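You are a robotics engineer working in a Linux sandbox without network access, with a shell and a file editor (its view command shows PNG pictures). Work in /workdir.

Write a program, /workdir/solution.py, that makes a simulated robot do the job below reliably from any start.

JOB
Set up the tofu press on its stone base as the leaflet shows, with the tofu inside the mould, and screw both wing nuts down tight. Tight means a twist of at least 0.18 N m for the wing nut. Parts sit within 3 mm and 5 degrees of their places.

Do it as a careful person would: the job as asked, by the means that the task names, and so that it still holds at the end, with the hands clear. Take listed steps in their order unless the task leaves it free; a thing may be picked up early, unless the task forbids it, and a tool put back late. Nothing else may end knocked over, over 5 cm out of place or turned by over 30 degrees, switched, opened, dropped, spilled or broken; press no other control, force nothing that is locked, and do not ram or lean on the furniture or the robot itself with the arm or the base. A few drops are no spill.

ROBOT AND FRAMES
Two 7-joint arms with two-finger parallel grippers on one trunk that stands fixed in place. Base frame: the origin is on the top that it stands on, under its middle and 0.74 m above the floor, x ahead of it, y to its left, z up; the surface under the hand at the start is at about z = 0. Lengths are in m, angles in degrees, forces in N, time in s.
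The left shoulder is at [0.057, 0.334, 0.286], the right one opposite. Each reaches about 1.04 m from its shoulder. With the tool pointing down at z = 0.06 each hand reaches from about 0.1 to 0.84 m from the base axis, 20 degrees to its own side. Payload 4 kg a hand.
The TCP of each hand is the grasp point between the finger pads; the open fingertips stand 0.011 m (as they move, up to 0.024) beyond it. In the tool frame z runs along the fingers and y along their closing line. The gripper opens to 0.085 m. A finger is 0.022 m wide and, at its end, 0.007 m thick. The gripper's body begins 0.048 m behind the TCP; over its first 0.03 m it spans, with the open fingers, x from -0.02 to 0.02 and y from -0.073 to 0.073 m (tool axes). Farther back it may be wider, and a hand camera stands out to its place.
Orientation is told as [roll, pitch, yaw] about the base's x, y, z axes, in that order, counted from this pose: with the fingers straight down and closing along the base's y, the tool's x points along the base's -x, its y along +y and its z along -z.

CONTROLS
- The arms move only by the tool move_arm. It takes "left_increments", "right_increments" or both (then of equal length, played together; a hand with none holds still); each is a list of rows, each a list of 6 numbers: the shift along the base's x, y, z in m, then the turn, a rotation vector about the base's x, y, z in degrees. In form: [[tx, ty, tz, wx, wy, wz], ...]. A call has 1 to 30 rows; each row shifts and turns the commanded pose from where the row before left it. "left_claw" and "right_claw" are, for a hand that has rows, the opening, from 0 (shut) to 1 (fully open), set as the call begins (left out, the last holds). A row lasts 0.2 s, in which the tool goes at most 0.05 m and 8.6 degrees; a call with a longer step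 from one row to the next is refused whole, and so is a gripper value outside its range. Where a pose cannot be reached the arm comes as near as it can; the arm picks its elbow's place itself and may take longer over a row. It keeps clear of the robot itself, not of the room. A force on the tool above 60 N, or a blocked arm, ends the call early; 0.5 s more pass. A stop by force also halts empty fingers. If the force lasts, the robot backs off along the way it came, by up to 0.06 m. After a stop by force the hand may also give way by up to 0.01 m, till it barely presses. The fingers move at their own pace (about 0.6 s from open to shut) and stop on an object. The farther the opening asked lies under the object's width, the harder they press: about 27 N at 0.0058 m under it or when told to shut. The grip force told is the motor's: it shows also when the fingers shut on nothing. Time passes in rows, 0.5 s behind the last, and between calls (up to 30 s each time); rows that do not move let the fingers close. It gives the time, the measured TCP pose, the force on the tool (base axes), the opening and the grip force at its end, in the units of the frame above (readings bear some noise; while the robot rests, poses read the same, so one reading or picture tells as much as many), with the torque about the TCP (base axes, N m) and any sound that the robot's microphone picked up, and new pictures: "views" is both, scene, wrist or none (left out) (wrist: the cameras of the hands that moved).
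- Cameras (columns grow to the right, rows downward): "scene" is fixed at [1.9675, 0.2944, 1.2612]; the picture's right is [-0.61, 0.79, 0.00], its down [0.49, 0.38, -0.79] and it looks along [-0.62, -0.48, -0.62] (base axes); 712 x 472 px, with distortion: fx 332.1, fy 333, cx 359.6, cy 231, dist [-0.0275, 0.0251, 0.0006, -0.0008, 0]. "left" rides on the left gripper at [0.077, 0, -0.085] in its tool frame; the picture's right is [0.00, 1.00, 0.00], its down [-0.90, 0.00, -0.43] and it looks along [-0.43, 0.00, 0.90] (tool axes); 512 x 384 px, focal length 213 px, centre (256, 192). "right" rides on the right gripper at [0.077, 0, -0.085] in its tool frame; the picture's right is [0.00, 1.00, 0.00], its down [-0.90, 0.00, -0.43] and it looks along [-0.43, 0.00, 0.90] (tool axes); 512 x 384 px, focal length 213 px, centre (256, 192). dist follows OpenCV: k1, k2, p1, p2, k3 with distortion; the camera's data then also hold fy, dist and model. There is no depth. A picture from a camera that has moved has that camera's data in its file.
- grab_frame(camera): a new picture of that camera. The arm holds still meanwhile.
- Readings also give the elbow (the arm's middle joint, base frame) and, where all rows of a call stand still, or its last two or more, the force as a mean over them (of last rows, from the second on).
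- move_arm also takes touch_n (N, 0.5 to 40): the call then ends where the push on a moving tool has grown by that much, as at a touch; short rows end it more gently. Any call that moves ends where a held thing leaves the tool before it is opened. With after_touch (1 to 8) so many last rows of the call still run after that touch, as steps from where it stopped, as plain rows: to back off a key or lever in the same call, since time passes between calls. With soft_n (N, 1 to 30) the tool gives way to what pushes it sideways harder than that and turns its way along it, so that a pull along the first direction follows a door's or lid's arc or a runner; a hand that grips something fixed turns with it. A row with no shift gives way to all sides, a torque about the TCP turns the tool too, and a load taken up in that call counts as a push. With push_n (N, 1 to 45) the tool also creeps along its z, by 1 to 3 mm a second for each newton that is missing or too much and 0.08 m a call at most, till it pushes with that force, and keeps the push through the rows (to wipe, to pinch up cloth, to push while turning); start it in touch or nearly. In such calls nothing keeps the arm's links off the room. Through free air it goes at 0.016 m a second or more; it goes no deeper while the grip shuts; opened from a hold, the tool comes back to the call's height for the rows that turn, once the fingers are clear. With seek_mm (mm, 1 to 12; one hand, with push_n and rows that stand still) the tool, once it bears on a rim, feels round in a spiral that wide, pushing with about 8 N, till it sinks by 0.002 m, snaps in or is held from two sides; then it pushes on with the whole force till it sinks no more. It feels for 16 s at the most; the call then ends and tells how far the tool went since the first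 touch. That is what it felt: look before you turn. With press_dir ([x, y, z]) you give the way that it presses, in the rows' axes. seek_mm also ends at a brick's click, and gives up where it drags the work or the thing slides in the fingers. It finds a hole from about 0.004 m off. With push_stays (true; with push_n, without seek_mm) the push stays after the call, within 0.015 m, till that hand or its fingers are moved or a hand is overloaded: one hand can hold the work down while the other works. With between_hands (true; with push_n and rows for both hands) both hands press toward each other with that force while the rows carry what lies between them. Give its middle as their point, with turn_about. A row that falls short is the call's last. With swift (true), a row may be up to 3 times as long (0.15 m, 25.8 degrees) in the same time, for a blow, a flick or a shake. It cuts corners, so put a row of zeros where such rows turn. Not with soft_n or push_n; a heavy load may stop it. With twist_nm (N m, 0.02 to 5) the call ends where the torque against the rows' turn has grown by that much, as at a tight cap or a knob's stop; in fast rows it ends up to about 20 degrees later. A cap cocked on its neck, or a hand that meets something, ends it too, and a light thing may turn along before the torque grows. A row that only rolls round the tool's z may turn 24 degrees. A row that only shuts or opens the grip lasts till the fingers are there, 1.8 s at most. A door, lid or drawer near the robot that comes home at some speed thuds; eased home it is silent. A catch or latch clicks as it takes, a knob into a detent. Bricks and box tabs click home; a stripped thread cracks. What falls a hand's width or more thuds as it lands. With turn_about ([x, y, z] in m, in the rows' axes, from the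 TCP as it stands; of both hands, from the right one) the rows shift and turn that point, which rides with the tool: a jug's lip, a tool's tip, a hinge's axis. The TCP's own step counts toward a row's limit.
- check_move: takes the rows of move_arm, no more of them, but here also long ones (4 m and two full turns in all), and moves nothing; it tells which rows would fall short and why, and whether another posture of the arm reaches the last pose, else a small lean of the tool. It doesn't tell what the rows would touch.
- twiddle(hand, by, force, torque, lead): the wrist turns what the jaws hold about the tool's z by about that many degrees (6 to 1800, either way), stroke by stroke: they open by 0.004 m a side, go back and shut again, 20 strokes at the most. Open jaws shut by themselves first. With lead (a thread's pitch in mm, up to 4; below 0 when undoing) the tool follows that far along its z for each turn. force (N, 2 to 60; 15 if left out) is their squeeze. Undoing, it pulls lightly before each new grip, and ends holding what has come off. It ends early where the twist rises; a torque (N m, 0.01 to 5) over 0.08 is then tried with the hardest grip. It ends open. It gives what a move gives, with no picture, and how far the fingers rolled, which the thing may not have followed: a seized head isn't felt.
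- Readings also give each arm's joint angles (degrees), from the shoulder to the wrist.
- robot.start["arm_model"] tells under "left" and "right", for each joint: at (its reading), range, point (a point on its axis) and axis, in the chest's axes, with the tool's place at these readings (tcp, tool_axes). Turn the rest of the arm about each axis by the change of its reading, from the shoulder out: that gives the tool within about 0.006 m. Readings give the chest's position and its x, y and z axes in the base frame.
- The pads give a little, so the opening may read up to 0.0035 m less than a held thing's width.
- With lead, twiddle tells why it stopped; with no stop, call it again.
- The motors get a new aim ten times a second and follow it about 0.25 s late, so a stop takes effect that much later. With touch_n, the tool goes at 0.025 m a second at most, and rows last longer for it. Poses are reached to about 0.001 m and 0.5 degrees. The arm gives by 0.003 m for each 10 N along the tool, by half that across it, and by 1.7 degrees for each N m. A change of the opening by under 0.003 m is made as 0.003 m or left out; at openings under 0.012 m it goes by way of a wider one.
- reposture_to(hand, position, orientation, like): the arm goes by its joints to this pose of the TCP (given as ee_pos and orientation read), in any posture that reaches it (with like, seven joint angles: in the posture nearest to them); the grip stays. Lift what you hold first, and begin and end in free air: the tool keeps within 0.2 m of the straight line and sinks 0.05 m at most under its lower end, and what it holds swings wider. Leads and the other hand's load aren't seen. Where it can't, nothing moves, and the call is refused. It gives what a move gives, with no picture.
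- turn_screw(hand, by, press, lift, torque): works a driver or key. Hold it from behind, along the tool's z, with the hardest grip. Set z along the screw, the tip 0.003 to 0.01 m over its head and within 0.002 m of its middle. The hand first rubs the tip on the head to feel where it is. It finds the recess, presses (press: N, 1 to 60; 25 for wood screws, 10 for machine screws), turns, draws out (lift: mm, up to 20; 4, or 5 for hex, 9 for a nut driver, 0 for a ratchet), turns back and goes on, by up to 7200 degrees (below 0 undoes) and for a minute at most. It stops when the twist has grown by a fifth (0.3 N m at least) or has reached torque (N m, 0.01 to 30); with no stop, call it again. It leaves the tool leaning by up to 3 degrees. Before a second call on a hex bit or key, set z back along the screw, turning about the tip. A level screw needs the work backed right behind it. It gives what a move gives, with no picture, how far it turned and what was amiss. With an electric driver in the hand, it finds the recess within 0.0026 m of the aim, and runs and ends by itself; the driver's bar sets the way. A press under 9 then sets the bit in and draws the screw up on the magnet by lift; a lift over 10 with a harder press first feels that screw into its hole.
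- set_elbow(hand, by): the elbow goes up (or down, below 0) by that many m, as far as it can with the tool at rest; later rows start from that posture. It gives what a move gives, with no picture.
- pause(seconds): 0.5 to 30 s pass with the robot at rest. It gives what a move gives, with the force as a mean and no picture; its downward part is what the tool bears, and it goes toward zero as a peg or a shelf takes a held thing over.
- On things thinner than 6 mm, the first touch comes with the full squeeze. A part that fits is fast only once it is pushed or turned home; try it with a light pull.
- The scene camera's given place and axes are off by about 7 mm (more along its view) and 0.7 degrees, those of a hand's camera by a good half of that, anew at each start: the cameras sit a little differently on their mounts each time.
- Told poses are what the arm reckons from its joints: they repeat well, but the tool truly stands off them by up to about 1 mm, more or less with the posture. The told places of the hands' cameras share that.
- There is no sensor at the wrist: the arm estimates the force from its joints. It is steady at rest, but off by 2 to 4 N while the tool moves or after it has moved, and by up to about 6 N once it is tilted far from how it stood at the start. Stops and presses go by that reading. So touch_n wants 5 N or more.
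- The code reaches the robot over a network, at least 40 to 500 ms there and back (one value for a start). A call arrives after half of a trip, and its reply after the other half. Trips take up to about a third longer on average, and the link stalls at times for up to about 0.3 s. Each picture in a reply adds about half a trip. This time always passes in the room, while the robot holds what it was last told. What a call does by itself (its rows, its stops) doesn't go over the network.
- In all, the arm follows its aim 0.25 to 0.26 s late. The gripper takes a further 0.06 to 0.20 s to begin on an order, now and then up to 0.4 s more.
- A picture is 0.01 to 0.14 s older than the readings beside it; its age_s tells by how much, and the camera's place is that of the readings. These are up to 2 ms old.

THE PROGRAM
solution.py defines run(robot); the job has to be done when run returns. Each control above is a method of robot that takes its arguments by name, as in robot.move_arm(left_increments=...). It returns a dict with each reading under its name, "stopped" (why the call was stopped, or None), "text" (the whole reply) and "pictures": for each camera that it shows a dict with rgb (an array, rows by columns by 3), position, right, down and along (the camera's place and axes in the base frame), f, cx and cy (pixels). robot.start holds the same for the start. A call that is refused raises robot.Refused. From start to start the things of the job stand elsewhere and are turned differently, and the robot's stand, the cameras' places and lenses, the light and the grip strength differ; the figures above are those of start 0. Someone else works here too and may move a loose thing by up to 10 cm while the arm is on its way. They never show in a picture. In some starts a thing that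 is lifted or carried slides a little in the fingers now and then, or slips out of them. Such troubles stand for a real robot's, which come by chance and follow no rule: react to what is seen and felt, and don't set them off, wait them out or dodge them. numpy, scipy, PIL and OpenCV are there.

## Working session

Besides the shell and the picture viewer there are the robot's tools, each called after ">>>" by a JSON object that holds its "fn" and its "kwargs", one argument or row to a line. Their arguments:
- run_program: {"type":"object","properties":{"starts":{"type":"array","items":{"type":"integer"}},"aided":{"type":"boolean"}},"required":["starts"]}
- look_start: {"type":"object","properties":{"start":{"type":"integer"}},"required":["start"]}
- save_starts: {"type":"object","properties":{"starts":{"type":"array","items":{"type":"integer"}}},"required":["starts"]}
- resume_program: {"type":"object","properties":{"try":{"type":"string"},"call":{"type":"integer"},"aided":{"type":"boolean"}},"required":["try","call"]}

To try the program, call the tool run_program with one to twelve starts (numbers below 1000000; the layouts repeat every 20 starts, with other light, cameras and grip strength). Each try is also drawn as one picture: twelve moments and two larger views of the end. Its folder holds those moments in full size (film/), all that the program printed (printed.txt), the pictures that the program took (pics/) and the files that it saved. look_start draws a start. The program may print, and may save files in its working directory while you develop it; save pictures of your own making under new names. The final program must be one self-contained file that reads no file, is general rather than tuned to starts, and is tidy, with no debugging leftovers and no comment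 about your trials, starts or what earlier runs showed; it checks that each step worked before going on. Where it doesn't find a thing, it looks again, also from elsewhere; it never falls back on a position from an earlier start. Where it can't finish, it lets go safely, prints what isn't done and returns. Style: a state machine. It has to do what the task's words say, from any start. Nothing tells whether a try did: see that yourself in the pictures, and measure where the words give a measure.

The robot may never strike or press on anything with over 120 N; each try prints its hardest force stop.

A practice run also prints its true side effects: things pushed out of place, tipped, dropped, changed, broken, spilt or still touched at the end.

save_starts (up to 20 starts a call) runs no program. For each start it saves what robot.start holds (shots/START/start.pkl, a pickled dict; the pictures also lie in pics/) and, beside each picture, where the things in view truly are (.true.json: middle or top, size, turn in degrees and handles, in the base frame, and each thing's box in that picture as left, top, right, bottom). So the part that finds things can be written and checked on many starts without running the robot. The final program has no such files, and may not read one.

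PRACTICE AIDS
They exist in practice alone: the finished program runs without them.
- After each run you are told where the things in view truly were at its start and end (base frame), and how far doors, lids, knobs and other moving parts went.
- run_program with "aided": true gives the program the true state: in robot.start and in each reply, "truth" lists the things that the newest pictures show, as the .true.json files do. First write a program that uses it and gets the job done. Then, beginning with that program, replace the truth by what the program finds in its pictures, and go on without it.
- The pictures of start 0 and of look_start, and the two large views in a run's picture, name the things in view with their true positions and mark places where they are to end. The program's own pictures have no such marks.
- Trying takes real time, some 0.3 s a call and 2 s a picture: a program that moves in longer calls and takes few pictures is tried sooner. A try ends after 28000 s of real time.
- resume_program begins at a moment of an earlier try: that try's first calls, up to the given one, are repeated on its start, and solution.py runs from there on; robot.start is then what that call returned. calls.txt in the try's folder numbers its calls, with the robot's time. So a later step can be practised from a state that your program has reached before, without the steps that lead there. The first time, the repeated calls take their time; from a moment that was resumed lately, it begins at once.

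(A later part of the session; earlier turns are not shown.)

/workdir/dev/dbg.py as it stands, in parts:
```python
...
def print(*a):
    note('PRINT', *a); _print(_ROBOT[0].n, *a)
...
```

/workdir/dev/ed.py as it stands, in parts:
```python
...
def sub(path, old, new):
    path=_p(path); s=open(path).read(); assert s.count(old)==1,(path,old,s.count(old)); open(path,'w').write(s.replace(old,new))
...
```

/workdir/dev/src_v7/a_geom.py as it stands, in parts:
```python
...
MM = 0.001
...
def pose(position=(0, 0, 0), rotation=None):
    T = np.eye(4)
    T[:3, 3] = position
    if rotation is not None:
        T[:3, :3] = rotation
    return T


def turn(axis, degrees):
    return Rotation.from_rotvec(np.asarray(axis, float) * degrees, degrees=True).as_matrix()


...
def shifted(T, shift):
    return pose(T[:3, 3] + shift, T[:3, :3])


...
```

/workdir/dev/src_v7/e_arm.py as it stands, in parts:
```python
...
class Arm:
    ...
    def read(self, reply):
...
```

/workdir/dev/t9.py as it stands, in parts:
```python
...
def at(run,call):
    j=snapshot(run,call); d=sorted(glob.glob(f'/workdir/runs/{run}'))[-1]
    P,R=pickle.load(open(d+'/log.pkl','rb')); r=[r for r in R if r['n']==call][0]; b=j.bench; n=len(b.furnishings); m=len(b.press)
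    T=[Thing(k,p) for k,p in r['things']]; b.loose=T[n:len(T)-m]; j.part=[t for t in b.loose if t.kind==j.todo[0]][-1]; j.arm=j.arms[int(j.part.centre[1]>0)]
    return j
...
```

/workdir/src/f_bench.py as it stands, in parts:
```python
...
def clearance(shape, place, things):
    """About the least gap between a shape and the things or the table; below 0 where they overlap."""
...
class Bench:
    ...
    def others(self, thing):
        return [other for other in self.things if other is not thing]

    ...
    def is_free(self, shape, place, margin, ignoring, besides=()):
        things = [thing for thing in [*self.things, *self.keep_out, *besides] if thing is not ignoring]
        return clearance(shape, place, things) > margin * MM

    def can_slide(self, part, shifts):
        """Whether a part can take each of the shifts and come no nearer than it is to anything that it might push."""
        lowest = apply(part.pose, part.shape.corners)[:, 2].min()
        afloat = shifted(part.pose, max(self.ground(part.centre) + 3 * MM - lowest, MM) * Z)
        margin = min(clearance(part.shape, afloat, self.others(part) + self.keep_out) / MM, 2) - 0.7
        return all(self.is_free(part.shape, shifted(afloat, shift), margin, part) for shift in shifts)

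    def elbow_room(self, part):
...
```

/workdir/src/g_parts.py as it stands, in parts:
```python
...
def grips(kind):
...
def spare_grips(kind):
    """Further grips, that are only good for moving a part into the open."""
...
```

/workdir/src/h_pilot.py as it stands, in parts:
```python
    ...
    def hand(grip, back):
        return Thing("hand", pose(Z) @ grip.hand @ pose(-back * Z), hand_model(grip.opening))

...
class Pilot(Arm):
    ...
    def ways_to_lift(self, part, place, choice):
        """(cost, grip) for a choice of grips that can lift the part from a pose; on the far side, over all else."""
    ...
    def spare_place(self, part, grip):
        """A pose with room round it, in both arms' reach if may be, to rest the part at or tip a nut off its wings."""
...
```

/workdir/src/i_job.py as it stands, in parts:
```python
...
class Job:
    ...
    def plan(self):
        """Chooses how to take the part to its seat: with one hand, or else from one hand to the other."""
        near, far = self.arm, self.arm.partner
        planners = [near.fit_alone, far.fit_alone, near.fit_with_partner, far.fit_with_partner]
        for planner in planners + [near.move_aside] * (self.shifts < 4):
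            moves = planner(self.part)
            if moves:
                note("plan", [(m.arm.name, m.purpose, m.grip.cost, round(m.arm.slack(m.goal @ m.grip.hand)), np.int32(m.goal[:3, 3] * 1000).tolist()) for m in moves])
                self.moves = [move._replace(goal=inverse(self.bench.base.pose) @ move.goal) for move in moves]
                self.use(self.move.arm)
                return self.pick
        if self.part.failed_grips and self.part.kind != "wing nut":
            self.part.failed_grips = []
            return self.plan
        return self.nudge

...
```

```bash
cd /workdir; cat src/g_parts.py src/e_arm.py
```

```text
# ---------------------------------------------------------------- how each part is gripped and where it goes

ORDER = ["drain board", "tofu", "long board", "long board", "short board", "short board",
         "pressing board", "block", "crossbar", "wing nut", "wing nut"]

# gates: the heights above its seat at which a part enters a close fit; play: its sideways room there (mm).
Fit = namedtuple("Fit", "gates play")
FITS = {"drain board": Fit((6,), 1.5), "tofu": Fit((1,), 1.5), "long board": Fit((20, 12, 8), 1.0),
        "short board": Fit((60, 30), 0.7), "pressing board": Fit((16,), 1.3), "block": Fit((27,), 1.0),
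        "crossbar": Fit((32, 8), 0.6), "wing nut": Fit((11,), 0.6)}

# hand: the hand's pose in the part's frame; width: between the pads (mm); opening: with which they come and go;
# stop: how far above its seat the part is let go, where the fingers reach below it.
Grip = namedtuple("Grip", "hand width opening cost stop")

# Fingers this far apart (mm) meet a nut's wings this many degrees short of their line; a stroke's end for the wrist.
FORK, FORK_ANGLE, STROKE_END = 28, 43, 100
# A nut counts as tight at this twist (N m), far above what is asked, with its wings prying at the fingers so hard (N).
TIGHT, PRYING = 0.45, 10


def way_out(hand):
    """The steepest direction in which the pads can slide off what is between them."""
    return unit(Z - hand[:3, 1] * hand[2, 1])


def top_grips(tips, width, leans, yaws=(0, 180), frame=np.eye(3), cost=0, room=9, stop=0):
    """Grips from above (in a turned frame), best lean first, whose lowest corner is as deep as tips (mm)."""
    found = []
    for (rank, lean), yaw in product(enumerate(leans), yaws):
        rotation = frame @ hand_rotation(yaw, lean)
        middle = tips + frame[:, 2] * 11 * np.sin(np.radians(abs(lean))) - rotation[:, 2] * finger_reach(width)
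        found.append(Grip(pose(middle * MM, rotation), width, round(width + room), cost + rank, stop))
    return found


def nut_grips():
    """From above by the wing tips, to screw it on; along its axis when it lies; by the tips when it rests on them."""
    found = top_grips((0, 0, 8), NUT_SPAN, (0,), (90, 270))
    for side in SIGNS:
        for cost, roll, depth, leans in ((0, 0, 6, [0]), (2, 0, 4, [0]), (4, NUT_ROLL, 6.5, [0]),
                                         (6, -NUT_ROLL, 6.5, [0]), (7, 0, 7, [14, -14])):
            frame = turn(Z, roll) @ turn(X, -90 * side)
            found += top_grips(frame @ (0, 0, -depth) + (0, 0, 9.7), 19.4, leans, frame=frame, cost=cost)
        frame = turn(X, -NUT_PITCH * side)
        floor = (model("wing nut").corners @ frame[:, 2]).min() / MM
        tips = 16.5 * Z + frame[:, 2] * (floor + 1.6 - 16.5 * frame[2, 2])
        found += top_grips(tips, NUT_SPAN, (0,), (90, 270), frame, cost=9)
    return found


def side_grips(kind, leans=(0,), shallower=0, cost=8):
    """Grips on a part's box, from all sides and at all places along them, for when it lies awkwardly."""
    shape = model(kind)
    solids = shape.solids[:1] if kind == "pressing board" else shape.solids
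    corners = np.vstack([solid.corners for solid in solids]) / MM
    middle, size = (corners.max(0) + corners.min(0)) / 2, np.ptp(corners, axis=0)
    found = []
    for (across, up), sign in product(permutations(np.eye(3), 2), SIGNS):
        frame = np.c_[np.cross(across, up * sign), across, up * sign]
        length, width, height = size @ np.abs(frame)
        for offset in np.linspace(-1, 1, 1 + 2 * int(length / 32)) * max(length / 2 - 14, 0) * (length >= 32):
            depth = min(height - 1.5, 26 if kind == "tofu" else 14) - shallower
            if width < 70:
                tips = middle + frame @ (offset, 0, height / 2 - depth)
                found += top_grips(tips, width, leans, frame=frame, cost=cost + abs(offset) / 8, room=7)
    return found


@cache
def grips(kind):
    if kind == "wing nut":
        return nut_grips()
    if kind == "block":
        frames = [turn(Z, yaw) @ LYING for yaw in range(0, 360, 20)]
        return usual_grips(kind) + [grip for frame in frames
                                    for grip in top_grips(frame @ (0, 0, -8) + 18 * Z, 36, (0,), frame=frame, cost=8)]
    return usual_grips(kind) + side_grips(kind)


@cache
def spare_grips(kind):
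    """Further grips, that are only good for moving a part into the open."""
    if kind == "wing nut":
        return top_grips((0, 0, 7), 17.4, (0, 15, -15), frame=turn(X, 180), cost=9)
    if kind == "block":
        return top_grips((0, 0, 24), 42, (0, 15, -15, 30, -30), range(0, 360, 30), cost=9)
    return side_grips(kind, shallower=3, cost=10) + side_grips(kind, leans=(15, -15, 30, -30), cost=10)


def usual_grips(kind):
    all_round = range(0, 360, 30)
    if kind == "drain board":
        return [grip for side in SIGNS for offset, depth in ((0, 12.5), (0, 18), (25, 12.5), (-25, 12.5))
                for grip in top_grips((offset, 46.85 * side, depth), 13.7, (0, 10, -10), room=6,
                                      cost=depth - 12.5 + abs(offset) / 4)]
    if kind == "tofu":
        return top_grips((0, 0, 8), 52, (10, 20, 0, -15))
    if kind == "long board":
        return top_grips((0, 0, 46.5), 10, (5, 12, -5, -12))
    if kind == "short board":
        return top_grips((0, 0, 46), 10, (5, 12, -5, -12, 18, -18))
    if kind == "pressing board":
        return top_grips((0, 0, 19), 15, (0, 10, -10, 20, -20), all_round)
    if kind == "block":
        return top_grips((0, 0, 12), 42, (0, 10, -10, 20, -20), all_round)
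    return top_grips((0, 0, -4), 28, (10, 0), stop=4.5)


def seats(bench, kind):
    """The poses, in the base's frame, at which a part may end, judged by the parts that sit there already."""
    def on(below, x, y, z):
        return levelled(below, below[2, 3]) @ pose((x * MM, y * MM, z * MM))

    def middle(poses):
        return np.mean([place[:3, 3] for place in poses], axis=0)

    if kind == "drain board":
        places = [on(np.eye(4), 0, 0, RECESS_FLOOR)]
    elif kind == "tofu":
        places = [on(*bench.seated("drain board"), 0, 0, SLAT_TOP)]
    elif kind == "long board":
        places = [on(*bench.seated("drain board"), 0, 34 * side, PLATE_TOP) for side in SIGNS]
        for first in bench.seated(kind):
            taken, free = sorted(places, key=lambda place: gap(place, first)[0])
            places = [shifted(free, np.clip(first[:3, 3] - taken[:3, 3], -0.5 * MM, 0.5 * MM) * (1, 1, 0))]
    elif kind == "short board":
        places = []
        for end in SIGNS:
            a, b = (apply(board, (0.055 * end * np.sign(board[0, 0]), 0, 0)) for board in bench.seated("long board"))
            across = 90 + np.clip(wrap(heading(b - a) - 90, 180), -0.7, 0.7)
            places.append(flat_pose(*(a + b) / 2, across))
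        places = [place for place in places if all(gap(place, other)[0] > 0.02 for other in bench.seated(kind))]
    elif kind == "pressing board":
        sides, ends = bench.seated("long board"), bench.seated("short board")
        yaw = np.mean([wrap(heading(side[:3, 0]), 180) for side in sides])
        places = [flat_pose(middle(ends)[0], middle(sides)[1], bench.seated("tofu")[0][2, 3] + 36 * MM, yaw)]
    elif kind == "block":
        places = [on(*bench.seated("pressing board"), 0, 0, 10) @ flat_pose(0, 0, 0, yaw) for yaw in (0, 60, 120)]
    elif kind == "crossbar":
        places = [flat_pose(0, 0, max(bench.seated("block")[0][2, 3] + 36 * MM, SHOULDER * MM))]
    else:
        places = [flat_pose(STUD_X * MM * end, 0, (STUD_TOP - FITS[kind].gates[0]) * MM, yaw)
                  for end in SIGNS for yaw in range(0, 180, 20)
                  if all(nut[0, 3] * end < 0 for nut in bench.seated(kind))]
    return [place @ flat_pose(0, 0, 0, yaw) for place in places for yaw in (0, 180)]


def misfit(part, goal):
    """How far the part's underside lies beside the goal's at its worst point, and how far above it at most (mm)."""
    heights = part.shape.corners @ goal[2, :3]
    corners = part.shape.corners[heights < heights.min() + MM]
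    if part.kind in ("block", "wing nut"):
        corners = np.zeros((1, 3))
    error = (apply(part.pose, corners) - apply(goal, corners)) / MM
    return np.linalg.norm(error[:, :2], axis=1).max(), error[:, 2].max()


# ---------------------------------------------------------------- the arms

class Trouble(Exception):
    """A step did not work as it should."""


class Lost(Trouble):
    """The part has to be searched for."""


class Displaced(Trouble):
    """The press has to be searched for."""


def hand_rotation(yaw, lean=0.0):
    """Fingers down, the hand leaning away from its camera's side by lean degrees."""
    return turn(Z, yaw) @ turn(Y, lean) @ TOOL_DOWN


def split_yaw(rotation):
    """A hand's rotation as its yaw about the upright and the tilt that goes before it."""
    _, _, z, w = Rotation.from_matrix(rotation @ TOOL_DOWN).as_quat()
    yaw = np.degrees(2 * np.arctan2(z, w))
    return yaw, Rotation.from_matrix(turn(Z, -yaw) @ rotation @ TOOL_DOWN).as_rotvec()


def rows_through(poses):
    twists = [twist_between(a, b) for a, b in zip(poses, poses[1:])]
    return [[*map(float, twist[:3]), *map(float, np.degrees(twist[3:]))] for twist in twists]


class Arm:
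    UPPER_ARM, FOREARM, HAND = 0.4208, 0.3143, 0.3095
    ROWS_PER_CALL = 30

    def __init__(self, robot, name):
        self.robot, self.name = robot, name
        self.side = 1 if name == "left" else -1
        self.shoulder = np.array([0.057, 0.334 * self.side, 0.286])
        self.mount = CAMERA
        self.outline_margin = 8 * MM
        self.grey = np.ones(3)
        self.offsets = [np.zeros(3)]
        self.read(robot.start)

    def read(self, reply):
        def value(key):
            return np.array(reply[f"{self.name}_{key}"], float)
        self.told = value("ee_pos")
        rotation = Rotation.from_euler("xyz", value("orientation"), degrees=True).as_matrix() @ TOOL_DOWN
        self.pose = pose(self.told + np.median(self.offsets, axis=0), rotation)
        self.force, self.moment = value("ft_force"), value("moment")
        self.opening = float(np.clip(value("grip_width") / MM, 0, FULL_OPENING))
        self.squeeze = float(value("grasp_force"))
        swivel, *_, forearm_roll, pitch, hand_roll = value("joint angles")
        self.is_tangled = abs(swivel) > 75 or abs(forearm_roll) > 110 or pitch < 0
        self.joints = value("joint angles")  #DBG
        self.wrist_roll = hand_roll + forearm_roll * np.cos(np.radians(pitch))

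    def look(self):
        """Takes a picture. The camera's told place is the steadier reading of where the hand is."""
        view = View(self.robot.grab_frame(camera=self.name)["pictures"][self.name], self)
        self.offsets = self.offsets[-8:] + [view.told[:3, 3] - self.told]
        self.pose = view.told
        return view

    def play(self, rows, opening=None, **options):
        """Runs rows, in as many calls as they need. Returns why they were cut short, or None."""
        if opening is not None:
            options[f"{self.name}_claw"] = float(np.clip(opening / FULL_OPENING, 0, 1))
        for first in range(0, len(rows), self.ROWS_PER_CALL):
            options[f"{self.name}_increments"] = rows[first:first + self.ROWS_PER_CALL]
            reply = self.robot.move_arm(**options)
            self.read(reply)
            if reply["stopped"]:
                return reply["stopped"]
        return None

    def set_opening(self, opening):
        self.play([[0.0] * 6], opening)

    def mean_squeeze(self):
        readings = []
        for _ in range(3):
            self.play([[0.0] * 6])
            readings.append(self.squeeze)
        return np.mean(readings)

    def cradle(self, width):
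        """Shuts lightly on something soft, a little more if need be, and tells the fingers to stay where they are."""
        self.set_opening(width - 6.4)
        self.set_opening(self.opening)
        if self.mean_squeeze() < 1.2:
            self.set_opening(self.opening - 3.1)
            self.set_opening(self.opening)

    def easy_yaw(self, place):
        """The yaw at which the wrist is in the middle of its travel: the camera faces away from the shoulder."""
        return heading(place[:3, 3] - self.shoulder) + 180 * self.side

    def wrist_strain(self, place):
        return wrap(split_yaw(place[:3, :3])[0] - self.easy_yaw(place))

    def route(self, waypoints, stride=0.035, swing=7.0, start=None):
        """Poses a row apart from here through the waypoints, turning the way round that the wrist allows."""
        poses = [self.pose if start is None else start]
        yaw, tilt = split_yaw(poses[0][:3, :3])
        about = self.easy_yaw(poses[0])
        if gap(poses[0], self.pose)[1] < 5:
            about -= self.side * self.wrist_roll
        yaw = about + wrap(yaw - about)
        for goal in waypoints:
            origin, goal_tilt = poses[-1][:3, 3], split_yaw(goal[:3, :3])[1]
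            spin = self.easy_yaw(goal) + self.wrist_strain(goal) - yaw
            if gap(poses[-1], goal)[1] < 20:
                spin = wrap(spin)
            angle = abs(spin) + np.degrees(np.linalg.norm(goal_tilt - tilt))
            count = max(1, int(np.ceil(max(np.linalg.norm(goal[:3, 3] - origin) / stride, angle / swing))))
            for share in np.arange(1, count + 1) / count:
                leaning = Rotation.from_rotvec(tilt + share * (goal_tilt - tilt)).as_matrix()
                poses.append(pose(origin + share * (goal[:3, 3] - origin),
                                  turn(Z, yaw + share * spin) @ leaning @ TOOL_DOWN))
            yaw, tilt = yaw + spin, goal_tilt
        return poses

    def slack(self, place):
        """How many degrees the joints stay short of their ends at a pose of the hand, with the elbow up."""
        axis = place[:3, 2]
        wrist = place[:3, 3] - self.HAND * axis - self.shoulder
        distance = np.linalg.norm(wrist)
        bend = (distance ** 2 - self.UPPER_ARM ** 2 - self.FOREARM ** 2) / (2 * self.UPPER_ARM * self.FOREARM)
        if abs(bend) >= 1:
            return -90.0
        outward = wrist / distance
        along = (distance ** 2 + self.UPPER_ARM ** 2 - self.FOREARM ** 2) / (2 * distance)
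        elbow = along * outward + np.sqrt(self.UPPER_ARM ** 2 - along ** 2) * unit(Z - outward * outward[2])
        forearm = unit(wrist - elbow)
        sideways = unit(forearm - axis * (forearm @ axis))
        hinges = unit(np.cross([elbow, forearm], [forearm, axis]))
        cosines = bend, hinges[0] @ hinges[1], forearm @ axis, sideways @ place[:3, 0]
        bend, flip, pitch, roll = np.degrees(np.arccos(np.clip(cosines, -1, 1)))
        return min(2 * (145 - bend), bend - 10, 120 - flip, 117 - pitch, (165 - roll) / 2)

    def can_reach(self, waypoints):
        rows = rows_through(self.route(waypoints, stride=0.4, swing=60))[:self.ROWS_PER_CALL]
        return "fall short" not in self.robot.check_move(**{f"{self.name}_increments": rows})["text"]

    def go(self, *waypoints, opening=None, stride=0.035, swing=7.0):
        """Moves through free air, and checks that the hand got there. It makes up once for what is missing."""
        stopped = self.play(rows_through(self.route(waypoints, stride, swing)), opening)
        if ("left the tool" in stopped and len(waypoints) == 1) if stopped else not self.is_at(waypoints[-1]):
            stopped = self.play(rows_through(self.route(waypoints[-1:], stride, swing)))
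        if stopped or not self.is_at(waypoints[-1]):
            raise Trouble(f"the {self.name} hand did not reach its goal ({stopped or 'out of reach'})")

    def is_at(self, place):
        distance, angle = gap(self.pose, place)
        return distance < 6 * MM and angle < 3

    def change_posture(self, place, joints):
        angles = Rotation.from_matrix(place[:3, :3] @ TOOL_DOWN).as_euler("xyz", degrees=True)
        self.read(self.robot.reposture_to(hand=self.name, position=place[:3, 3].tolist(), orientation=angles.tolist(),
                                          like=joints))

    def feel(self, goal, touch=6.0, stride=0.004):
        """Moves slowly toward goal. Returns whether it met something on the way."""
        return self.play(rows_through(self.route([goal], stride, 3.0)), touch_n=touch) is not None

    def turn_about_z(self, degrees, twist, about=(0, 0)):
        """Turns about an upright that stands so far beside the TCP. Returns whether that twist (N m) came up."""
        axis = pose(self.pose[:3, 3] + (about[0], about[1], 0))
        angles = np.linspace(0, degrees, int(abs(degrees) / 3) + 2)
        poses = [axis @ flat_pose(0, 0, 0, angle) @ inverse(axis) @ self.pose for angle in angles]
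        return self.play(rows_through(poses), twist_nm=twist) is not None


def viewing_pose(target, yaw, slant, distance, roll=0, above=0):
    """The hand's pose whose camera sees target, above its axis by so many degrees, from slant degrees off upright."""
    sight = hand_rotation(yaw, CAMERA_TILT - slant) @ CAMERA[:3, :3] @ turn(Z, roll)
    return pose(target - distance * sight[:, 2], sight @ turn(X, -above)) @ inverse(CAMERA)
```

```bash
cd /workdir; cat src/a_geom.py src/b_models.py; cat dev/t9.py dev/off.py; cat /tmp/t.py
```

```text
from collections import namedtuple
from contextlib import suppress
from copy import copy
from functools import cache
from itertools import chain, islice, permutations, product

import cv2
import numpy as np
from scipy.ndimage import maximum_filter
from scipy.spatial import ConvexHull, cKDTree
from scipy.spatial.transform import Rotation

MM = 0.001
X, Y, Z = np.eye(3)


# ---------------------------------------------------------------- rigid poses

def pose(position=(0, 0, 0), rotation=None):
    T = np.eye(4)
    T[:3, 3] = position
    if rotation is not None:
        T[:3, :3] = rotation
    return T


def turn(axis, degrees):
    return Rotation.from_rotvec(np.asarray(axis, float) * degrees, degrees=True).as_matrix()


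def flat_pose(x, y, z, yaw=0.0):
    return pose((x, y, z), turn(Z, yaw))


def inverse(T):
    return np.linalg.inv(T)


def apply(T, points):
    return np.asarray(points, float) @ T[:3, :3].T + T[:3, 3]


def shifted(T, shift):
    return pose(T[:3, 3] + shift, T[:3, :3])


def twisted(T, twist):
    """T moved by a shift and a rotation vector (radians) about its own origin, both in the outer axes."""
    return pose(T[:3, 3] + twist[:3], Rotation.from_rotvec(twist[3:]).as_matrix() @ T[:3, :3])


def twist_between(A, B):
    return np.r_[B[:3, 3] - A[:3, 3], Rotation.from_matrix(B[:3, :3] @ A[:3, :3].T).as_rotvec()]


def gap(A, B):
    """Distance in metres and angle in degrees between two poses."""
    twist = twist_between(A, B)
    return np.linalg.norm(twist[:3]), np.degrees(np.linalg.norm(twist[3:]))


def heading(vector):
    return np.degrees(np.arctan2(vector[1], vector[0]))


def wrap(degrees, period=360.0):
    return (degrees + period / 2) % period - period / 2


def unit(vector):
    return vector / np.linalg.norm(vector, axis=-1, keepdims=True)


# ---------------------------------------------------------------- solid models (sizes in mm)

class Solid:
    """A convex piece: its corners, bounding planes and edges with their two face normals."""

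    def __init__(self, corners):
        self.corners = np.array(corners, float) * MM
        hull = ConvexHull(self.corners)
        _, first = np.unique(hull.equations.round(6), axis=0, return_index=True)
        self.planes = hull.equations[first]
        self.centre = self.corners.mean(0)
        self.radius = np.linalg.norm(self.corners - self.centre, axis=1).max()
        self.edges = []
        for face, neighbours in enumerate(hull.neighbors):
            for other in neighbours[neighbours > face]:
                a, b = hull.equations[face, :3], hull.equations[other, :3]
                if a @ b < 0.99999:
                    ends = np.intersect1d(hull.simplices[face], hull.simplices[other])
                    self.edges.append((*self.corners[ends], a, b))

    def depth(self, points):
        """How far points lie inside (below 0 outside)."""
        return -(points @ self.planes[:, :3].T + self.planes[:, 3]).max(1)

    def blocks(self, eye, points, margin):
        """Whether the solid, grown by margin, cuts the lines of sight from eye to points."""
        outside = self.planes[:, :3] @ eye + self.planes[:, 3] - margin
        rate = (points - eye) @ self.planes[:, :3].T
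        rate[np.abs(rate) < 1e-12] = 1e-12
        crossing = -outside / rate
        enter = np.where(rate < 0, crossing, 0).max(1)
        leave = np.where(rate > 0, crossing, 1).min(1)
        return np.maximum(enter, 0) < np.minimum(leave, 1)


def box(xs, ys, zs):
    return Solid([(x, y, z) for x in xs for y in ys for z in zs])


def span(size, middle=0.0):
    return middle - size / 2, middle + size / 2


def circle(diameter, x=0.0, y=0.0, sides=24):
    angles = np.arange(sides) * 2 * np.pi / sides
    return np.c_[x + diameter / 2 * np.cos(angles), y + diameter / 2 * np.sin(angles)]


def cylinder(diameter, zs, x=0.0, y=0.0):
    return Solid([(*point, z) for point in circle(diameter, x, y) for z in zs])


def plate(outline, ys):
    return Solid([(x, y, z) for x, z in outline for y in ys])


class Shape:
    """A union of solids, with points along its real edges (or an outline's). Holes are (diameter, x, z, facing)."""

    def __init__(self, solids, holes=(), spacing=3.0, outline=None):
        self.solids = solids
        self.corners = np.vstack([solid.corners for solid in solids])
        self.centre = (self.corners.min(0) + self.corners.max(0)) / 2
        self.radius = np.linalg.norm(self.corners - self.centre, axis=1).max()
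        self.core = np.vstack([solid.centre + share * (solid.corners[::1 + len(solid.corners) // 16] - solid.centre)
                               for solid in solids for share in (0.4, 0.7)])
        edges = outline.edges if outline else [edge for solid in solids for edge in solid.edges]
        samples = self._sample(edges, spacing)
        samples = samples[self._is_crease(samples)]
        rims = []
        for diameter, x, z, facing in holes:
            ring = np.c_[circle(diameter, x, sides=16), np.full(16, z)] * MM
            rims += [(a, b, Z * facing, np.zeros(3)) for a, b in zip(ring, np.roll(ring, 1, 0))]
        if rims:
            samples = np.vstack([samples, self._sample(rims, spacing)])
        self.points, self.tangents, self.face_a, self.face_b = np.hsplit(samples, 4)
        self.rounded = (self.face_a * self.face_b).sum(1) > 0.95

    @staticmethod
    def _sample(edges, spacing):
        rows = []
        for start, end, face_a, face_b in edges:
            count = max(1, round(np.linalg.norm(end - start) / (spacing * MM)))
            for share in (np.arange(count) + 0.5) / count:
                rows.append(np.r_[start + share * (end - start), unit(end - start), face_a, face_b])
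        return np.array(rows)

    def _is_crease(self, samples):
        """False where the union is flat across the edge of one of its pieces, or buries it."""
        points, tangents, face_a, _ = np.hsplit(samples, 4)
        across = np.cross(tangents, face_a)
        filled = sum(self.depth(points + 0.05 * MM * (np.cos(angle) * face_a + np.sin(angle) * across)) > 0
                     for angle in np.radians(np.arange(2.5, 360, 5)))
        return (filled != 36) & (filled < 70)

    def depth(self, points):
        return np.max([solid.depth(points) for solid in self.solids], axis=0)


def blocked(solids, eye, points, margin):
    """Whether any of the solids, but for one that the eye is in, hides the points from the eye."""
    hidden = np.zeros(len(points), bool)
    rays = points - eye
    lengths = (rays * rays).sum(1)
    for solid in solids:
        to_centre = solid.centre - eye
        share = np.clip(rays @ to_centre / lengths, 0, 1)
        miss = to_centre @ to_centre - 2 * share * (rays @ to_centre) + share ** 2 * lengths
        near = np.flatnonzero((miss < (solid.radius + 2 * abs(margin)) ** 2) & ~hidden)
        if len(near) and solid.depth(eye[None])[0] < 0:
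            hidden[near] = solid.blocks(eye, points[near], margin)
    return hidden


# ---------------------------------------------------------------- the things of the job
# Each model has its origin under its middle, x along its length and z up as it is used.

SIGNS = (-1, 1)
STUD_X, STUD_TOP, SHOULDER, BAR_TOP = 104, 153, 121, 135
RECESS_FLOOR, PLATE_TOP, SLAT_TOP = 22, 8, 16
TRAY_FLOOR, TRAY_RIM = 5, 13
NUT_SPAN, NUT_ROLL, NUT_PITCH = 43.8, 18, 122
WING = [(7, 3), (14.5, 5.8), (21.8, 13.5), (21.6, 19.5), (19, 23), (12.5, 22), (7, 12.5)]


def model_base():
    solids = [box(span(250), span(150), (0, RECESS_FLOOR))]
    for end in SIGNS:
        solids += [box((85.5 * end, 125 * end), span(150), (RECESS_FLOOR, 28)),
                   cylinder(20, (28, 29.5), STUD_X * end),
                   cylinder(14, (28, SHOULDER), STUD_X * end),
                   cylinder(8, (SHOULDER, STUD_TOP), STUD_X * end)]
        solids += [box((8.5 * end, 85.5 * end), (57.5 * side, 75 * side), (RECESS_FLOOR, 28)) for side in SIGNS]
    return Shape(solids, spacing=4)


def model_drain():
    solids = [box(span(168), span(112), (0, PLATE_TOP))]
    solids += [box(span(79), (40 * side, 53.7 * side), (PLATE_TOP, 28)) for side in SIGNS]
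    solids += [box((75.2 * end, 83 * end), span(84), (PLATE_TOP, 20)) for end in SIGNS]
    solids += [box(span(11, 14.5 * slat), span(56), (PLATE_TOP, SLAT_TOP)) for slat in range(-3, 4)]
    return Shape(solids, spacing=4)


def model_lapped_board(length, slot, whole, slotted):
    """A mould board: whole and slotted are the heights of its plain and its slotted half."""
    solids = [box(span(length), span(10), whole), box(span(2 * slot[0]), span(10), slotted)]
    return Shape(solids + [box((slot[1] * end, length / 2 * end), span(10), slotted) for end in SIGNS])


@cache
def model_tofu(width=52):
    return Shape([box(span(93.4), span(width - 0.6), (0, 35.5))])


def model_nut():
    hub = Solid([(*point, z) for diameter, z in ((17.6, 0), (15.5, 13)) for point in circle(diameter)])
    wings = [plate([(x * side, z) for x, z in WING], span(3)) for side in SIGNS]
    return Shape([hub] + wings, holes=[(8.4, 0, 13, 1), (8.4, 0, 0, -1)], spacing=1.5)


def model_tray():
    solids = [box(span(260), span(320), (0, TRAY_FLOOR))]
    for side in SIGNS:
        solids += [box((122 * side, 130 * side), span(320), (TRAY_FLOOR, TRAY_RIM)),
                   box(span(244), (152 * side, 160 * side), (TRAY_FLOOR, TRAY_RIM))]
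    return Shape(solids, spacing=6, outline=box(span(260), span(320), (0, TRAY_RIM)))


def model_leaflet():
    profile = ((-97, 0), (-91, 0), (58, 265), (52, 265))
    return Shape([Solid([(x, y, z) for x in span(420) for y, z in profile])], spacing=8)


MODELS = {
    "base": model_base,
    "drain board": model_drain,
    "tofu": model_tofu,
    "long board": lambda: model_lapped_board(148, (49.2, 60.8), (0, 30), (30, 60)),
    "short board": lambda: model_lapped_board(106, (28.3, 39.7), (30.5, 60), (0, 30.5)),
    "pressing board": lambda: Shape([box(span(97), span(55), (0, 10)), cylinder(15, (10, 37))]),
    "block": lambda: Shape([cylinder(42, (0, 36))], holes=[(17, 0, 36, 1), (17, 0, 0, -1)]),
    "crossbar": lambda: Shape([box(span(236), span(28), (0, 14))],
                              holes=[(9.2, STUD_X * end, z, up) for end in SIGNS for z, up in ((14, 1), (0, -1))]),
    "wing nut": model_nut,
    "tray": model_tray,
    "leaflet": model_leaflet,
    "rack": lambda: Shape([box(span(64), span(28), (0, 12))], spacing=6),
    "trestle": lambda: Shape([box(span(12), span(48), (0, 8))], spacing=6),
    "surroundings": lambda: Shape([box(span(900), span(400), (0, 80))], spacing=30),
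}


@cache
def model(kind):
    return MODELS[kind]()


class Thing:
    def __init__(self, kind, place=None, shape=None):
        self.kind = kind
        self.shape = shape or model(kind)
        self.pose = place
        self.failed_grips = []

    @property
    def centre(self):
        return apply(self.pose, self.shape.centre)

    def untried(self, grips):
        return [grip for grip in grips if all(grip is not failed for failed in self.failed_grips)]


# ---------------------------------------------------------------- the hand, in its tool frame

FULL_OPENING = 85
TOOL_DOWN = np.diag([-1.0, 1.0, -1.0])
CAMERA_TILT = 25.47
CAMERA = pose((0.077, 0, -0.085), turn(Y, -CAMERA_TILT) @ turn(Z, 90))


def finger_reach(opening):
    """How far the fingertips stand beyond the TCP (mm): they swing forward on their links as they close."""
    return np.sqrt(57.5 ** 2 - (opening / 2 - 5.5) ** 2) - 33


@cache
def hand_model(opening):
    """Camera, wrist, palm, links and fingers at an opening in whole mm."""
    tip, half = finger_reach(opening), opening / 2
    swing = (tip - 11) / 13.5
    profiles = [(22, [(half, tip), (half + 7, tip), (half + 7, tip - 38), (half, tip - 38)]),
                (14, [(half + 4, tip - 3), (half + 11, tip - 6), (half + 14, tip - 40), (half + 4, tip - 40)]),
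                (39, [(half + 2, tip - 41), (half + 9, tip - 38), (half + 14, tip - 44), (20, -82), (8, -78)]),
                (27, [(half + 8, tip - 44), (half + 30, tip - 46), (69 - 7 * swing, 24 * swing - 88), (31, -90)])]
    solids = [box((30, 105), span(56), (-135, -72)),
              Solid([(*point, z) for point in circle(120, sides=8) for z in (-150, -370)]),
              box(span(76), span(84), (-150, -76)),
              box(span(32), span(84), (-78, -50))]
    solids += [Solid([(x, y * side, z) for x in span(width) for y, z in profile])
               for width, profile in profiles for side in SIGNS]
    return Shape(solids, spacing=6)
exec(open('/workdir/dev/off.py').read())
def at(run,call):
    j=snapshot(run,call); d=sorted(glob.glob(f'/workdir/runs/{run}'))[-1]
    P,R=pickle.load(open(d+'/log.pkl','rb')); r=[r for r in R if r['n']==call][0]; b=j.bench; n=len(b.furnishings); m=len(b.press)
    T=[Thing(k,p) for k,p in r['things']]; b.loose=T[n:len(T)-m]; j.part=[t for t in b.loose if t.kind==j.todo[0]][-1]; j.arm=j.arms[int(j.part.centre[1]>0)]
    return j
if __name__=='__main__' and len(sys.argv)>2:
    j=at(sys.argv[1],int(sys.argv[2])); p=j.part; a=j.arm; print(p.kind,p.centre, p.pose[:3,:3])
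    for g in grips(p.kind):
        h=p.pose@g.hand
        if h[2,2]<STEEP:
            H=hand_model(g.opening); L=[]
            for t in j.bench.others(p)+j.bench.keep_out:
                c=min(clearance(H,shifted(h,r*MM*way_out(h)),[t]) for r in (0,15,30,45))/MM
                if c<0.8: L.append((t.kind,round(c,1)))
            print(g.cost,g.width,np.int32(g.hand[:3,3]*1000),'slack',round(a.slack(h)),L)
# offline harness: job=snapshot(run, call) with a kinematic fake robot (no vision)
exec(open('/workdir/dev/lib.py').read())
import builtins
QUIET=[0]
def note(*a):
    if not QUIET[0]: print(*a)
def record(*a): pass
class Fake:
    class Refused(Exception): pass
    def __init__(s): s.start=pickle.load(open('/workdir/shots/0/start.pkl','rb'))
    def check_move(s,**k): return {'text':''}
def fake_go(self,*w,opening=None,**k):
    self.pose=w[-1]; self.wrist_roll=-self.side*self.wrist_strain(self.pose)
    if opening is not None: self.opening=opening
Arm.go=fake_go
def snapshot(run,call=None):
    run=sorted(glob.glob(f'/workdir/runs/{run}'))[-1]; S=pickle.load(open(run+'/snap.pkl','rb'))
    if call is None: return S
    n=max(k for k in S if k<=call); return restore(S[n])
def restore(s):
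    j=Job(Fake()); j.todo=list(s['todo']); j.arm=j.arms[s['arm']]; j.uncalibrated=[]
    for k,L in s['bench'].items(): setattr(j.bench,k,[Thing(*t) for t in L])
    for t in j.bench.things: j.bench.make_room(t)
    for a in j.arms: a.go(a.parking,opening=85); a.is_tangled=False
    return j
def choose(j):
    j.next_part(); QUIET[0]+=1; j.plan(); QUIET[0]-=1
    return j.moves
def hover(j):
    m=j.moves[-1]; j.moves=[m]; j.arm=m.arm; a=m.arm; a.load=j.part; a.hold=inverse(m.grip.hand); a.opening=m.grip.width
    a.go(j.hand_for(FITS[j.part.kind].gates[0]+24)); j.part.pose=a.pose@a.hold; a.partner.go(a.partner.parking,opening=85); return a
import sys; sys.argv=['x']
exec(open('/workdir/dev/t9.py').read())
for call in (356,371,386,401,416,431,461,476):
    j=at('049_start69',call); t=time.time(); QUIET[0]=1; st=j.plan(); QUIET[0]=0
    if st.__name__=='pick': print(call,[(m.arm.name,m.purpose,m.grip.cost,np.int32((j.bench.base.pose@m.goal)[:3,3]*1000)) for m in j.moves],'%.0fs'%(time.time()-t)); continue
    try: a,b=j.arm.shove(j.part); print(call,'shove',(b-a)[:3,3]*1000,a[2,2],'%.0fs'%(time.time()-t))
    except Trouble as e: print(call,e)
```

```bash
cd /workdir; python dev/t9.py 049_start69 356; python dev/show.py 049_start69 355 356
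```

```text
short board [0.56 0.25 0.03] [[ 0.03 -0.47  0.88]
 [ 0.99 -0.13 -0.1 ]
 [ 0.16  0.88  0.46]]
12.875 60.0 [39 15 30] slack 6 [('short board', np.float64(-3.9)), ('rack', np.float64(-1.3))]
12.875 60.0 [39 15 30] slack 6 [('short board', np.float64(-3.9)), ('rack', np.float64(-1.3))]
11.25 60.0 [26 15 30] slack 8 [('short board', np.float64(-4.2)), ('rack', np.float64(-2.9))]
11.25 60.0 [26 15 30] slack 9 [('short board', np.float64(-4.2)), ('rack', np.float64(-2.9))]
9.625 60.0 [13 15 30] slack 7 [('short board', np.float64(-4.6)), ('rack', np.float64(-3.6))]
9.625 60.0 [13 15 30] slack 12 [('short board', np.float64(-4.6)), ('rack', np.float64(-3.6))]
8.0 60.0 [ 0 15 30] slack 7 [('short board', np.float64(-4.9)), ('rack', np.float64(-3.6))]
8.0 60.0 [ 0 15 30] slack 15 [('short board', np.float64(-4.9)), ('rack', np.float64(-3.6))]
9.625 60.0 [-12  15  30] slack 6 [('short board', np.float64(-4.7)), ('rack', np.float64(-2.9))]
9.625 60.0 [-12  15  30] slack 18 [('short board', np.float64(-4.7)), ('rack', np.float64(-2.9))]
11.25 60.0 [-25  15  30] slack 5 [('short board', np.float64(-4.3))]
11.25 60.0 [-25  15  30] slack 21 [('short board', np.float64(-4.3)), ('base', np.float64(-7.6))]
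12.875 60.0 [-39  15  30] slack 5 [('tray', np.float64(0.7))]
12.875 60.0 [-39  15  30] slack 24 [('tray', np.float64(0.7)), ('base', np.float64(-18.1)), ('long board', np.float64(-2.4))]
```

```bash
cd /workdir; cat > /tmp/t2.py <<'E'
import sys; sys.argv=['x']
exec(open('/workdir/dev/t9.py').read())
for call in (356,386,416,476):
    j=at('049_start69',call); p=j.part
    print(call,p.centre,p.pose[2,:3])
    for a in j.arms:
        L=list(a.ways_to_lift(p,p.pose,grips(p.kind)+spare_grips(p.kind)))
        print(a.name,len(L),[(round(c,1),g.width,np.int32(g.hand[:3,3]*1000).tolist()) for c,g in sorted(L,key=lambda o:o[0])[:6]])
        for c,g in sorted(L,key=lambda o:o[0])[:2]:
            print('  place',a.spare_place(p,g))
E
python /tmp/t2.py
```

```text
356 [0.56 0.25 0.03] [0.16 0.88 0.46]
right 2 [(np.float64(9.6), np.float64(60.0), [-39, 18, 30]), (np.float64(18.6), np.float64(60.0), [-34, 17, 30])]
  place [[ 0.9  -0.    0.44  0.37]
 [ 0.44  0.   -0.9  -0.05]
 [ 0.    1.   -0.    0.01]
 [ 0.    0.    0.    1.  ]]
  place [[ 0.9  -0.    0.44  0.37]
 [ 0.44  0.   -0.9  -0.05]
 [ 0.    1.   -0.    0.01]
 [ 0.    0.    0.    1.  ]]
left 0 []
386 [0.56 0.27 0.03] [0.05 0.88 0.47]
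right 0 []
left 0 []
416 [0.57 0.29 0.03] [-0.    0.88  0.47]
right 0 []
left 0 []
476 [0.57 0.3  0.03] [-0.15  0.87  0.46]
right 0 []
left 0 []
```

View /workdir/v/s.png

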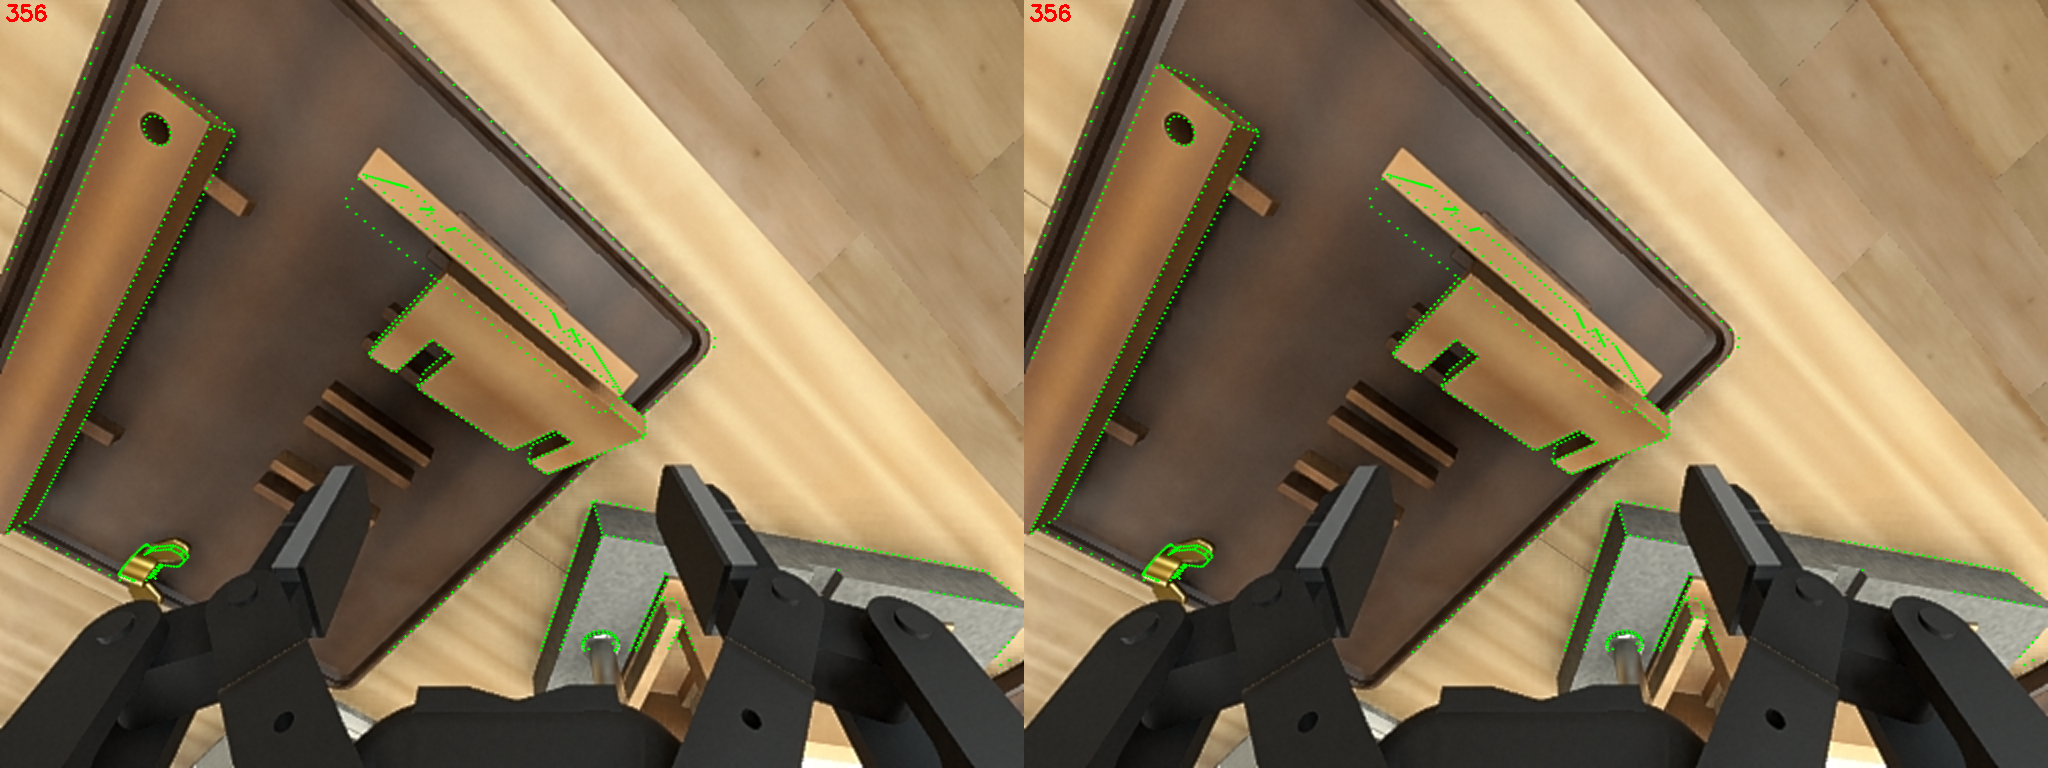

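```bash
cd /workdir; cat dev/ed.py; python - <<'E'
exec(open('/workdir/dev/ed.py').read())
sub('src/i_job.py','''        planners = [near.fit_alone, far.fit_alone, near.fit_with_partner, far.fit_with_partner]
        for planner in planners + [near.move_aside] * (self.shifts < 4):
''','''        planners = [near.fit_alone, far.fit_alone, near.fit_with_partner, far.fit_with_partner]
        twins = [part for part in self.bench.loose if part.kind == self.part.kind and part is not self.part
                 and np.linalg.norm(part.centre - self.part.centre) < 2 * part.shape.radius and not self.shifts]
        for planner in planners + [near.move_aside, far.move_aside] * (self.shifts < 4 and not twins):
''')
sub('src/i_job.py','''        if self.part.failed_grips and self.part.kind != "wing nut":
''','''        if twins:
            self.part, self.shifts = twins[0], 1
            return self.next_part
        if self.part.failed_grips and self.part.kind != "wing nut":
''')
sub('src/i_job.py','''Chooses how to take the part to its seat: with one hand, or else from one hand to the other.''','''Chooses how to take the part to its seat, with one hand or two. If it is hemmed in, its twin goes first.''')
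sub('src/f_bench.py','''        margin = min(clearance(part.shape, afloat, self.others(part) + self.keep_out) / MM, 2) - 0.7
        return all(self.is_free(part.shape, shifted(afloat, shift), margin, part) for shift in shifts)
''','''        for thing in self.others(part) + self.keep_out:
            gaps = [clearance(part.shape, shifted(afloat, shift), [thing]) for shift in [0, *shifts]]
            if min(gaps) < min(gaps[0], 2 * MM) - 0.7 * MM:
                return False
        return True
''')
E
./build.sh dbg; python /tmp/t.py
```

```text
import os
def _p(p): return p if os.path.exists(p) else f'/workdir/src/{p}.py'
def sub(path, old, new):
    path=_p(path); s=open(path).read(); assert s.count(old)==1,(path,old,s.count(old)); open(path,'w').write(s.replace(old,new))
def between(path, a, b, new):
    path=_p(path); s=open(path).read(); i=s.index(a); j=s.index(b,i) if b else len(s); open(path,'w').write(s[:i]+new+s[j:])
356 no grip is free
371 no grip is free
386 no grip is free
401 no grip is free
416 no grip is free
431 no grip is free
461 no grip is free
476 no grip is free
```

```bash
cd /workdir; sed -i "s/t=time.time(); QUIET/j.shifts=1; t=time.time(); QUIET/" /tmp/t.py; python /tmp/t.py
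```

```text
356 [('right', 'put down', np.float64(14.875), array([366, -53,   5], dtype=int32))] 3s
371 shove [ 22.52 -13.     0.  ] -0.9999999999999999 3s
386 shove [26.  0.  0.] -1.0 3s
401 shove [ 24.   -41.57   0.  ] -1.0000000000000002 3s
416 shove [ 24.   -41.57   0.  ] -1.0000000000000002 3s
431 shove [ 24.   -41.57   0.  ] -1.0000000000000002 3s
461 [('left', 'put down', np.float64(15.875), array([333, 114,   5], dtype=int32))] 2s
476 shove [33.94 33.94  0.  ] -1.0 2s
```

```bash
cd /workdir; python - <<'E'
exec(open('/workdir/dev/ed.py').read())
sub('src/f_bench.py','''            gaps = [clearance(part.shape, shifted(afloat, shift), [thing]) for shift in [0, *shifts]]
            if min(gaps) < min(gaps[0], 2 * MM) - 0.7 * MM:
''','''            gaps = [clearance(part.shape, shifted(afloat, shift), [thing]) for shift in [-shifts[0], 0, *shifts]]
            if min(gaps[1:]) < min(max(gaps[:2]), 2 * MM) - 0.7 * MM:
''')
E
./build.sh dbg; python /tmp/t.py; cat dev/t3.py
```

```text
356 [('right', 'put down', np.float64(14.875), array([366, -53,   5], dtype=int32))] 3s
371 shove [ 22.52 -13.     0.  ] -0.9999999999999999 3s
386 shove [ 22.52 -13.     0.  ] -0.9999999999999999 3s
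401 shove [ 24.   -41.57   0.  ] -1.0000000000000002 3s
416 shove [ 24.   -41.57   0.  ] -1.0000000000000002 3s
431 shove [ 12.42 -46.36   0.  ] -1.0 2s
461 [('left', 'put down', np.float64(15.875), array([333, 114,   5], dtype=int32))] 2s
476 shove [33.94 33.94  0.  ] -1.0 2s
exec(open('/workdir/dev/off.py').read())
S=snapshot('037_start64'); rng=np.random.default_rng(int(sys.argv[1]))
for trial in range(int(sys.argv[2])):
    j=restore(S[808]); nut=j.bench.loose[0]
    side=rng.choice([-1,1]); spot=(rng.uniform(.16,.30), side*rng.uniform(.16,.46))
    if trial==0: spot=nut.centre[:2]
    else: nut.pose=resting('wing nut',turn(Z,rng.uniform(0,360))@RESTS['wing nut'][0],spot,j.bench.ground(spot))
    if not j.bench.is_free(nut.shape,shifted(nut.pose,2*MM*Z),0.5,nut): continue
    j.bench.make_room(nut); out=[np.int32(nut.centre[:2]*1000).tolist()]; t=time.time()
    for k in range(8):
        j.next_part(); QUIET[0]+=1; st=j.plan(); QUIET[0]-=1
        if st.__name__=='pick':
            out.append([(m.arm.name[0],m.purpose,m.grip.cost) for m in j.moves])
            if j.moves[0].purpose!=PUT_DOWN: break
            nut.pose=j.goal; j.shifts+=1; continue
        try: a,b=j.arm.shove(nut)
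        except Trouble as e: out.append('FAIL'); break
        d=unit(b[:3,3]-a[:3,3])*.028; nut.pose=shifted(nut.pose,d); out.append((int(heading(d)),int(np.degrees(np.arccos(-a[2,2]))+.5))); j.shifts+=1
    print(out,'%.0fs'%(time.time()-t))
```

```bash
cd /workdir; cat > /tmp/t2.py <<'E'
import sys; sys.argv=['x']
exec(open('/workdir/dev/t9.py').read())
for call in (386,416):
    j=at('049_start69',call); p=j.part; b=j.bench
    print(call,np.int32(p.centre*1000),p.pose[:3,0])
    for t in b.others(p)+b.stands:
        if np.linalg.norm(t.centre-p.centre)<0.12:
            print(t.kind,np.int32(t.centre*1000),t.pose[:3,0],[round(clearance(p.shape,shifted(p.pose,Z*.001+s*turn(Z,-30)@X),[t])*1000,1) for s in (-.008,-.004,0,.004,.008,.012,.02,.03)])
E
python /tmp/t2.py; python dev/show.py 049_start69 386 416
```

```text
386 [563 270  31] [-0.    1.    0.05]
tray [474 314   3] [0. 1. 0.] [np.float64(9.9), np.float64(9.9), np.float64(9.9), np.float64(9.9), np.float64(9.9), np.float64(9.9), np.float64(9.9), np.float64(10.0)]
short board [589 279  34] [0. 1. 0.] [np.float64(-1.1), np.float64(-4.5), np.float64(-4.5), np.float64(-4.9), np.float64(-4.3), np.float64(-4.9), np.float64(-4.9), np.float64(-4.9)]
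rack [489 279  11] [0. 1. 0.] [np.float64(11.3), np.float64(11.3), np.float64(11.3), np.float64(11.3), np.float64(11.3), np.float64(11.3), np.float64(11.3), np.float64(11.3)]
rack [539 279  11] [0. 1. 0.] [np.float64(-4.2), np.float64(-4.2), np.float64(-4.1), np.float64(-4.0), np.float64(-3.9), np.float64(-3.7), np.float64(1.2), np.float64(7.2)]
rack [588 279  11] [0. 1. 0.] [np.float64(11.3), np.float64(11.3), np.float64(9.6), np.float64(9.0), np.float64(8.6), np.float64(7.9), np.float64(5.3), np.float64(1.4)]
416 [565 292  30] [-0.01  1.   -0.  ]
tray [474 314   3] [0. 1. 0.] [np.float64(11.0), np.float64(11.0), np.float64(11.0), np.float64(11.0), np.float64(11.0), np.float64(11.0), np.float64(11.0), np.float64(11.0)]
short board [589 279  34] [0. 1. 0.] [np.float64(-4.1), np.float64(-4.8), np.float64(-5.0), np.float64(-4.9), np.float64(-4.4), np.float64(-5.0), np.float64(-4.9), np.float64(-3.3)]
rack [489 279  11] [0. 1. 0.] [np.float64(12.6), np.float64(12.6), np.float64(12.6), np.float64(12.6), np.float64(12.6), np.float64(12.6), np.float64(12.6), np.float64(12.6)]
rack [539 279  11] [0. 1. 0.] [np.float64(-4.3), np.float64(-4.3), np.float64(-4.3), np.float64(-4.3), np.float64(-4.4), np.float64(-3.2), np.float64(2.5), np.float64(8.9)]
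rack [588 279  11] [0. 1. 0.] [np.float64(11.4), np.float64(10.0), np.float64(9.2), np.float64(7.7), np.float64(6.4), np.float64(5.0), np.float64(3.4), np.float64(-0.4)]
```

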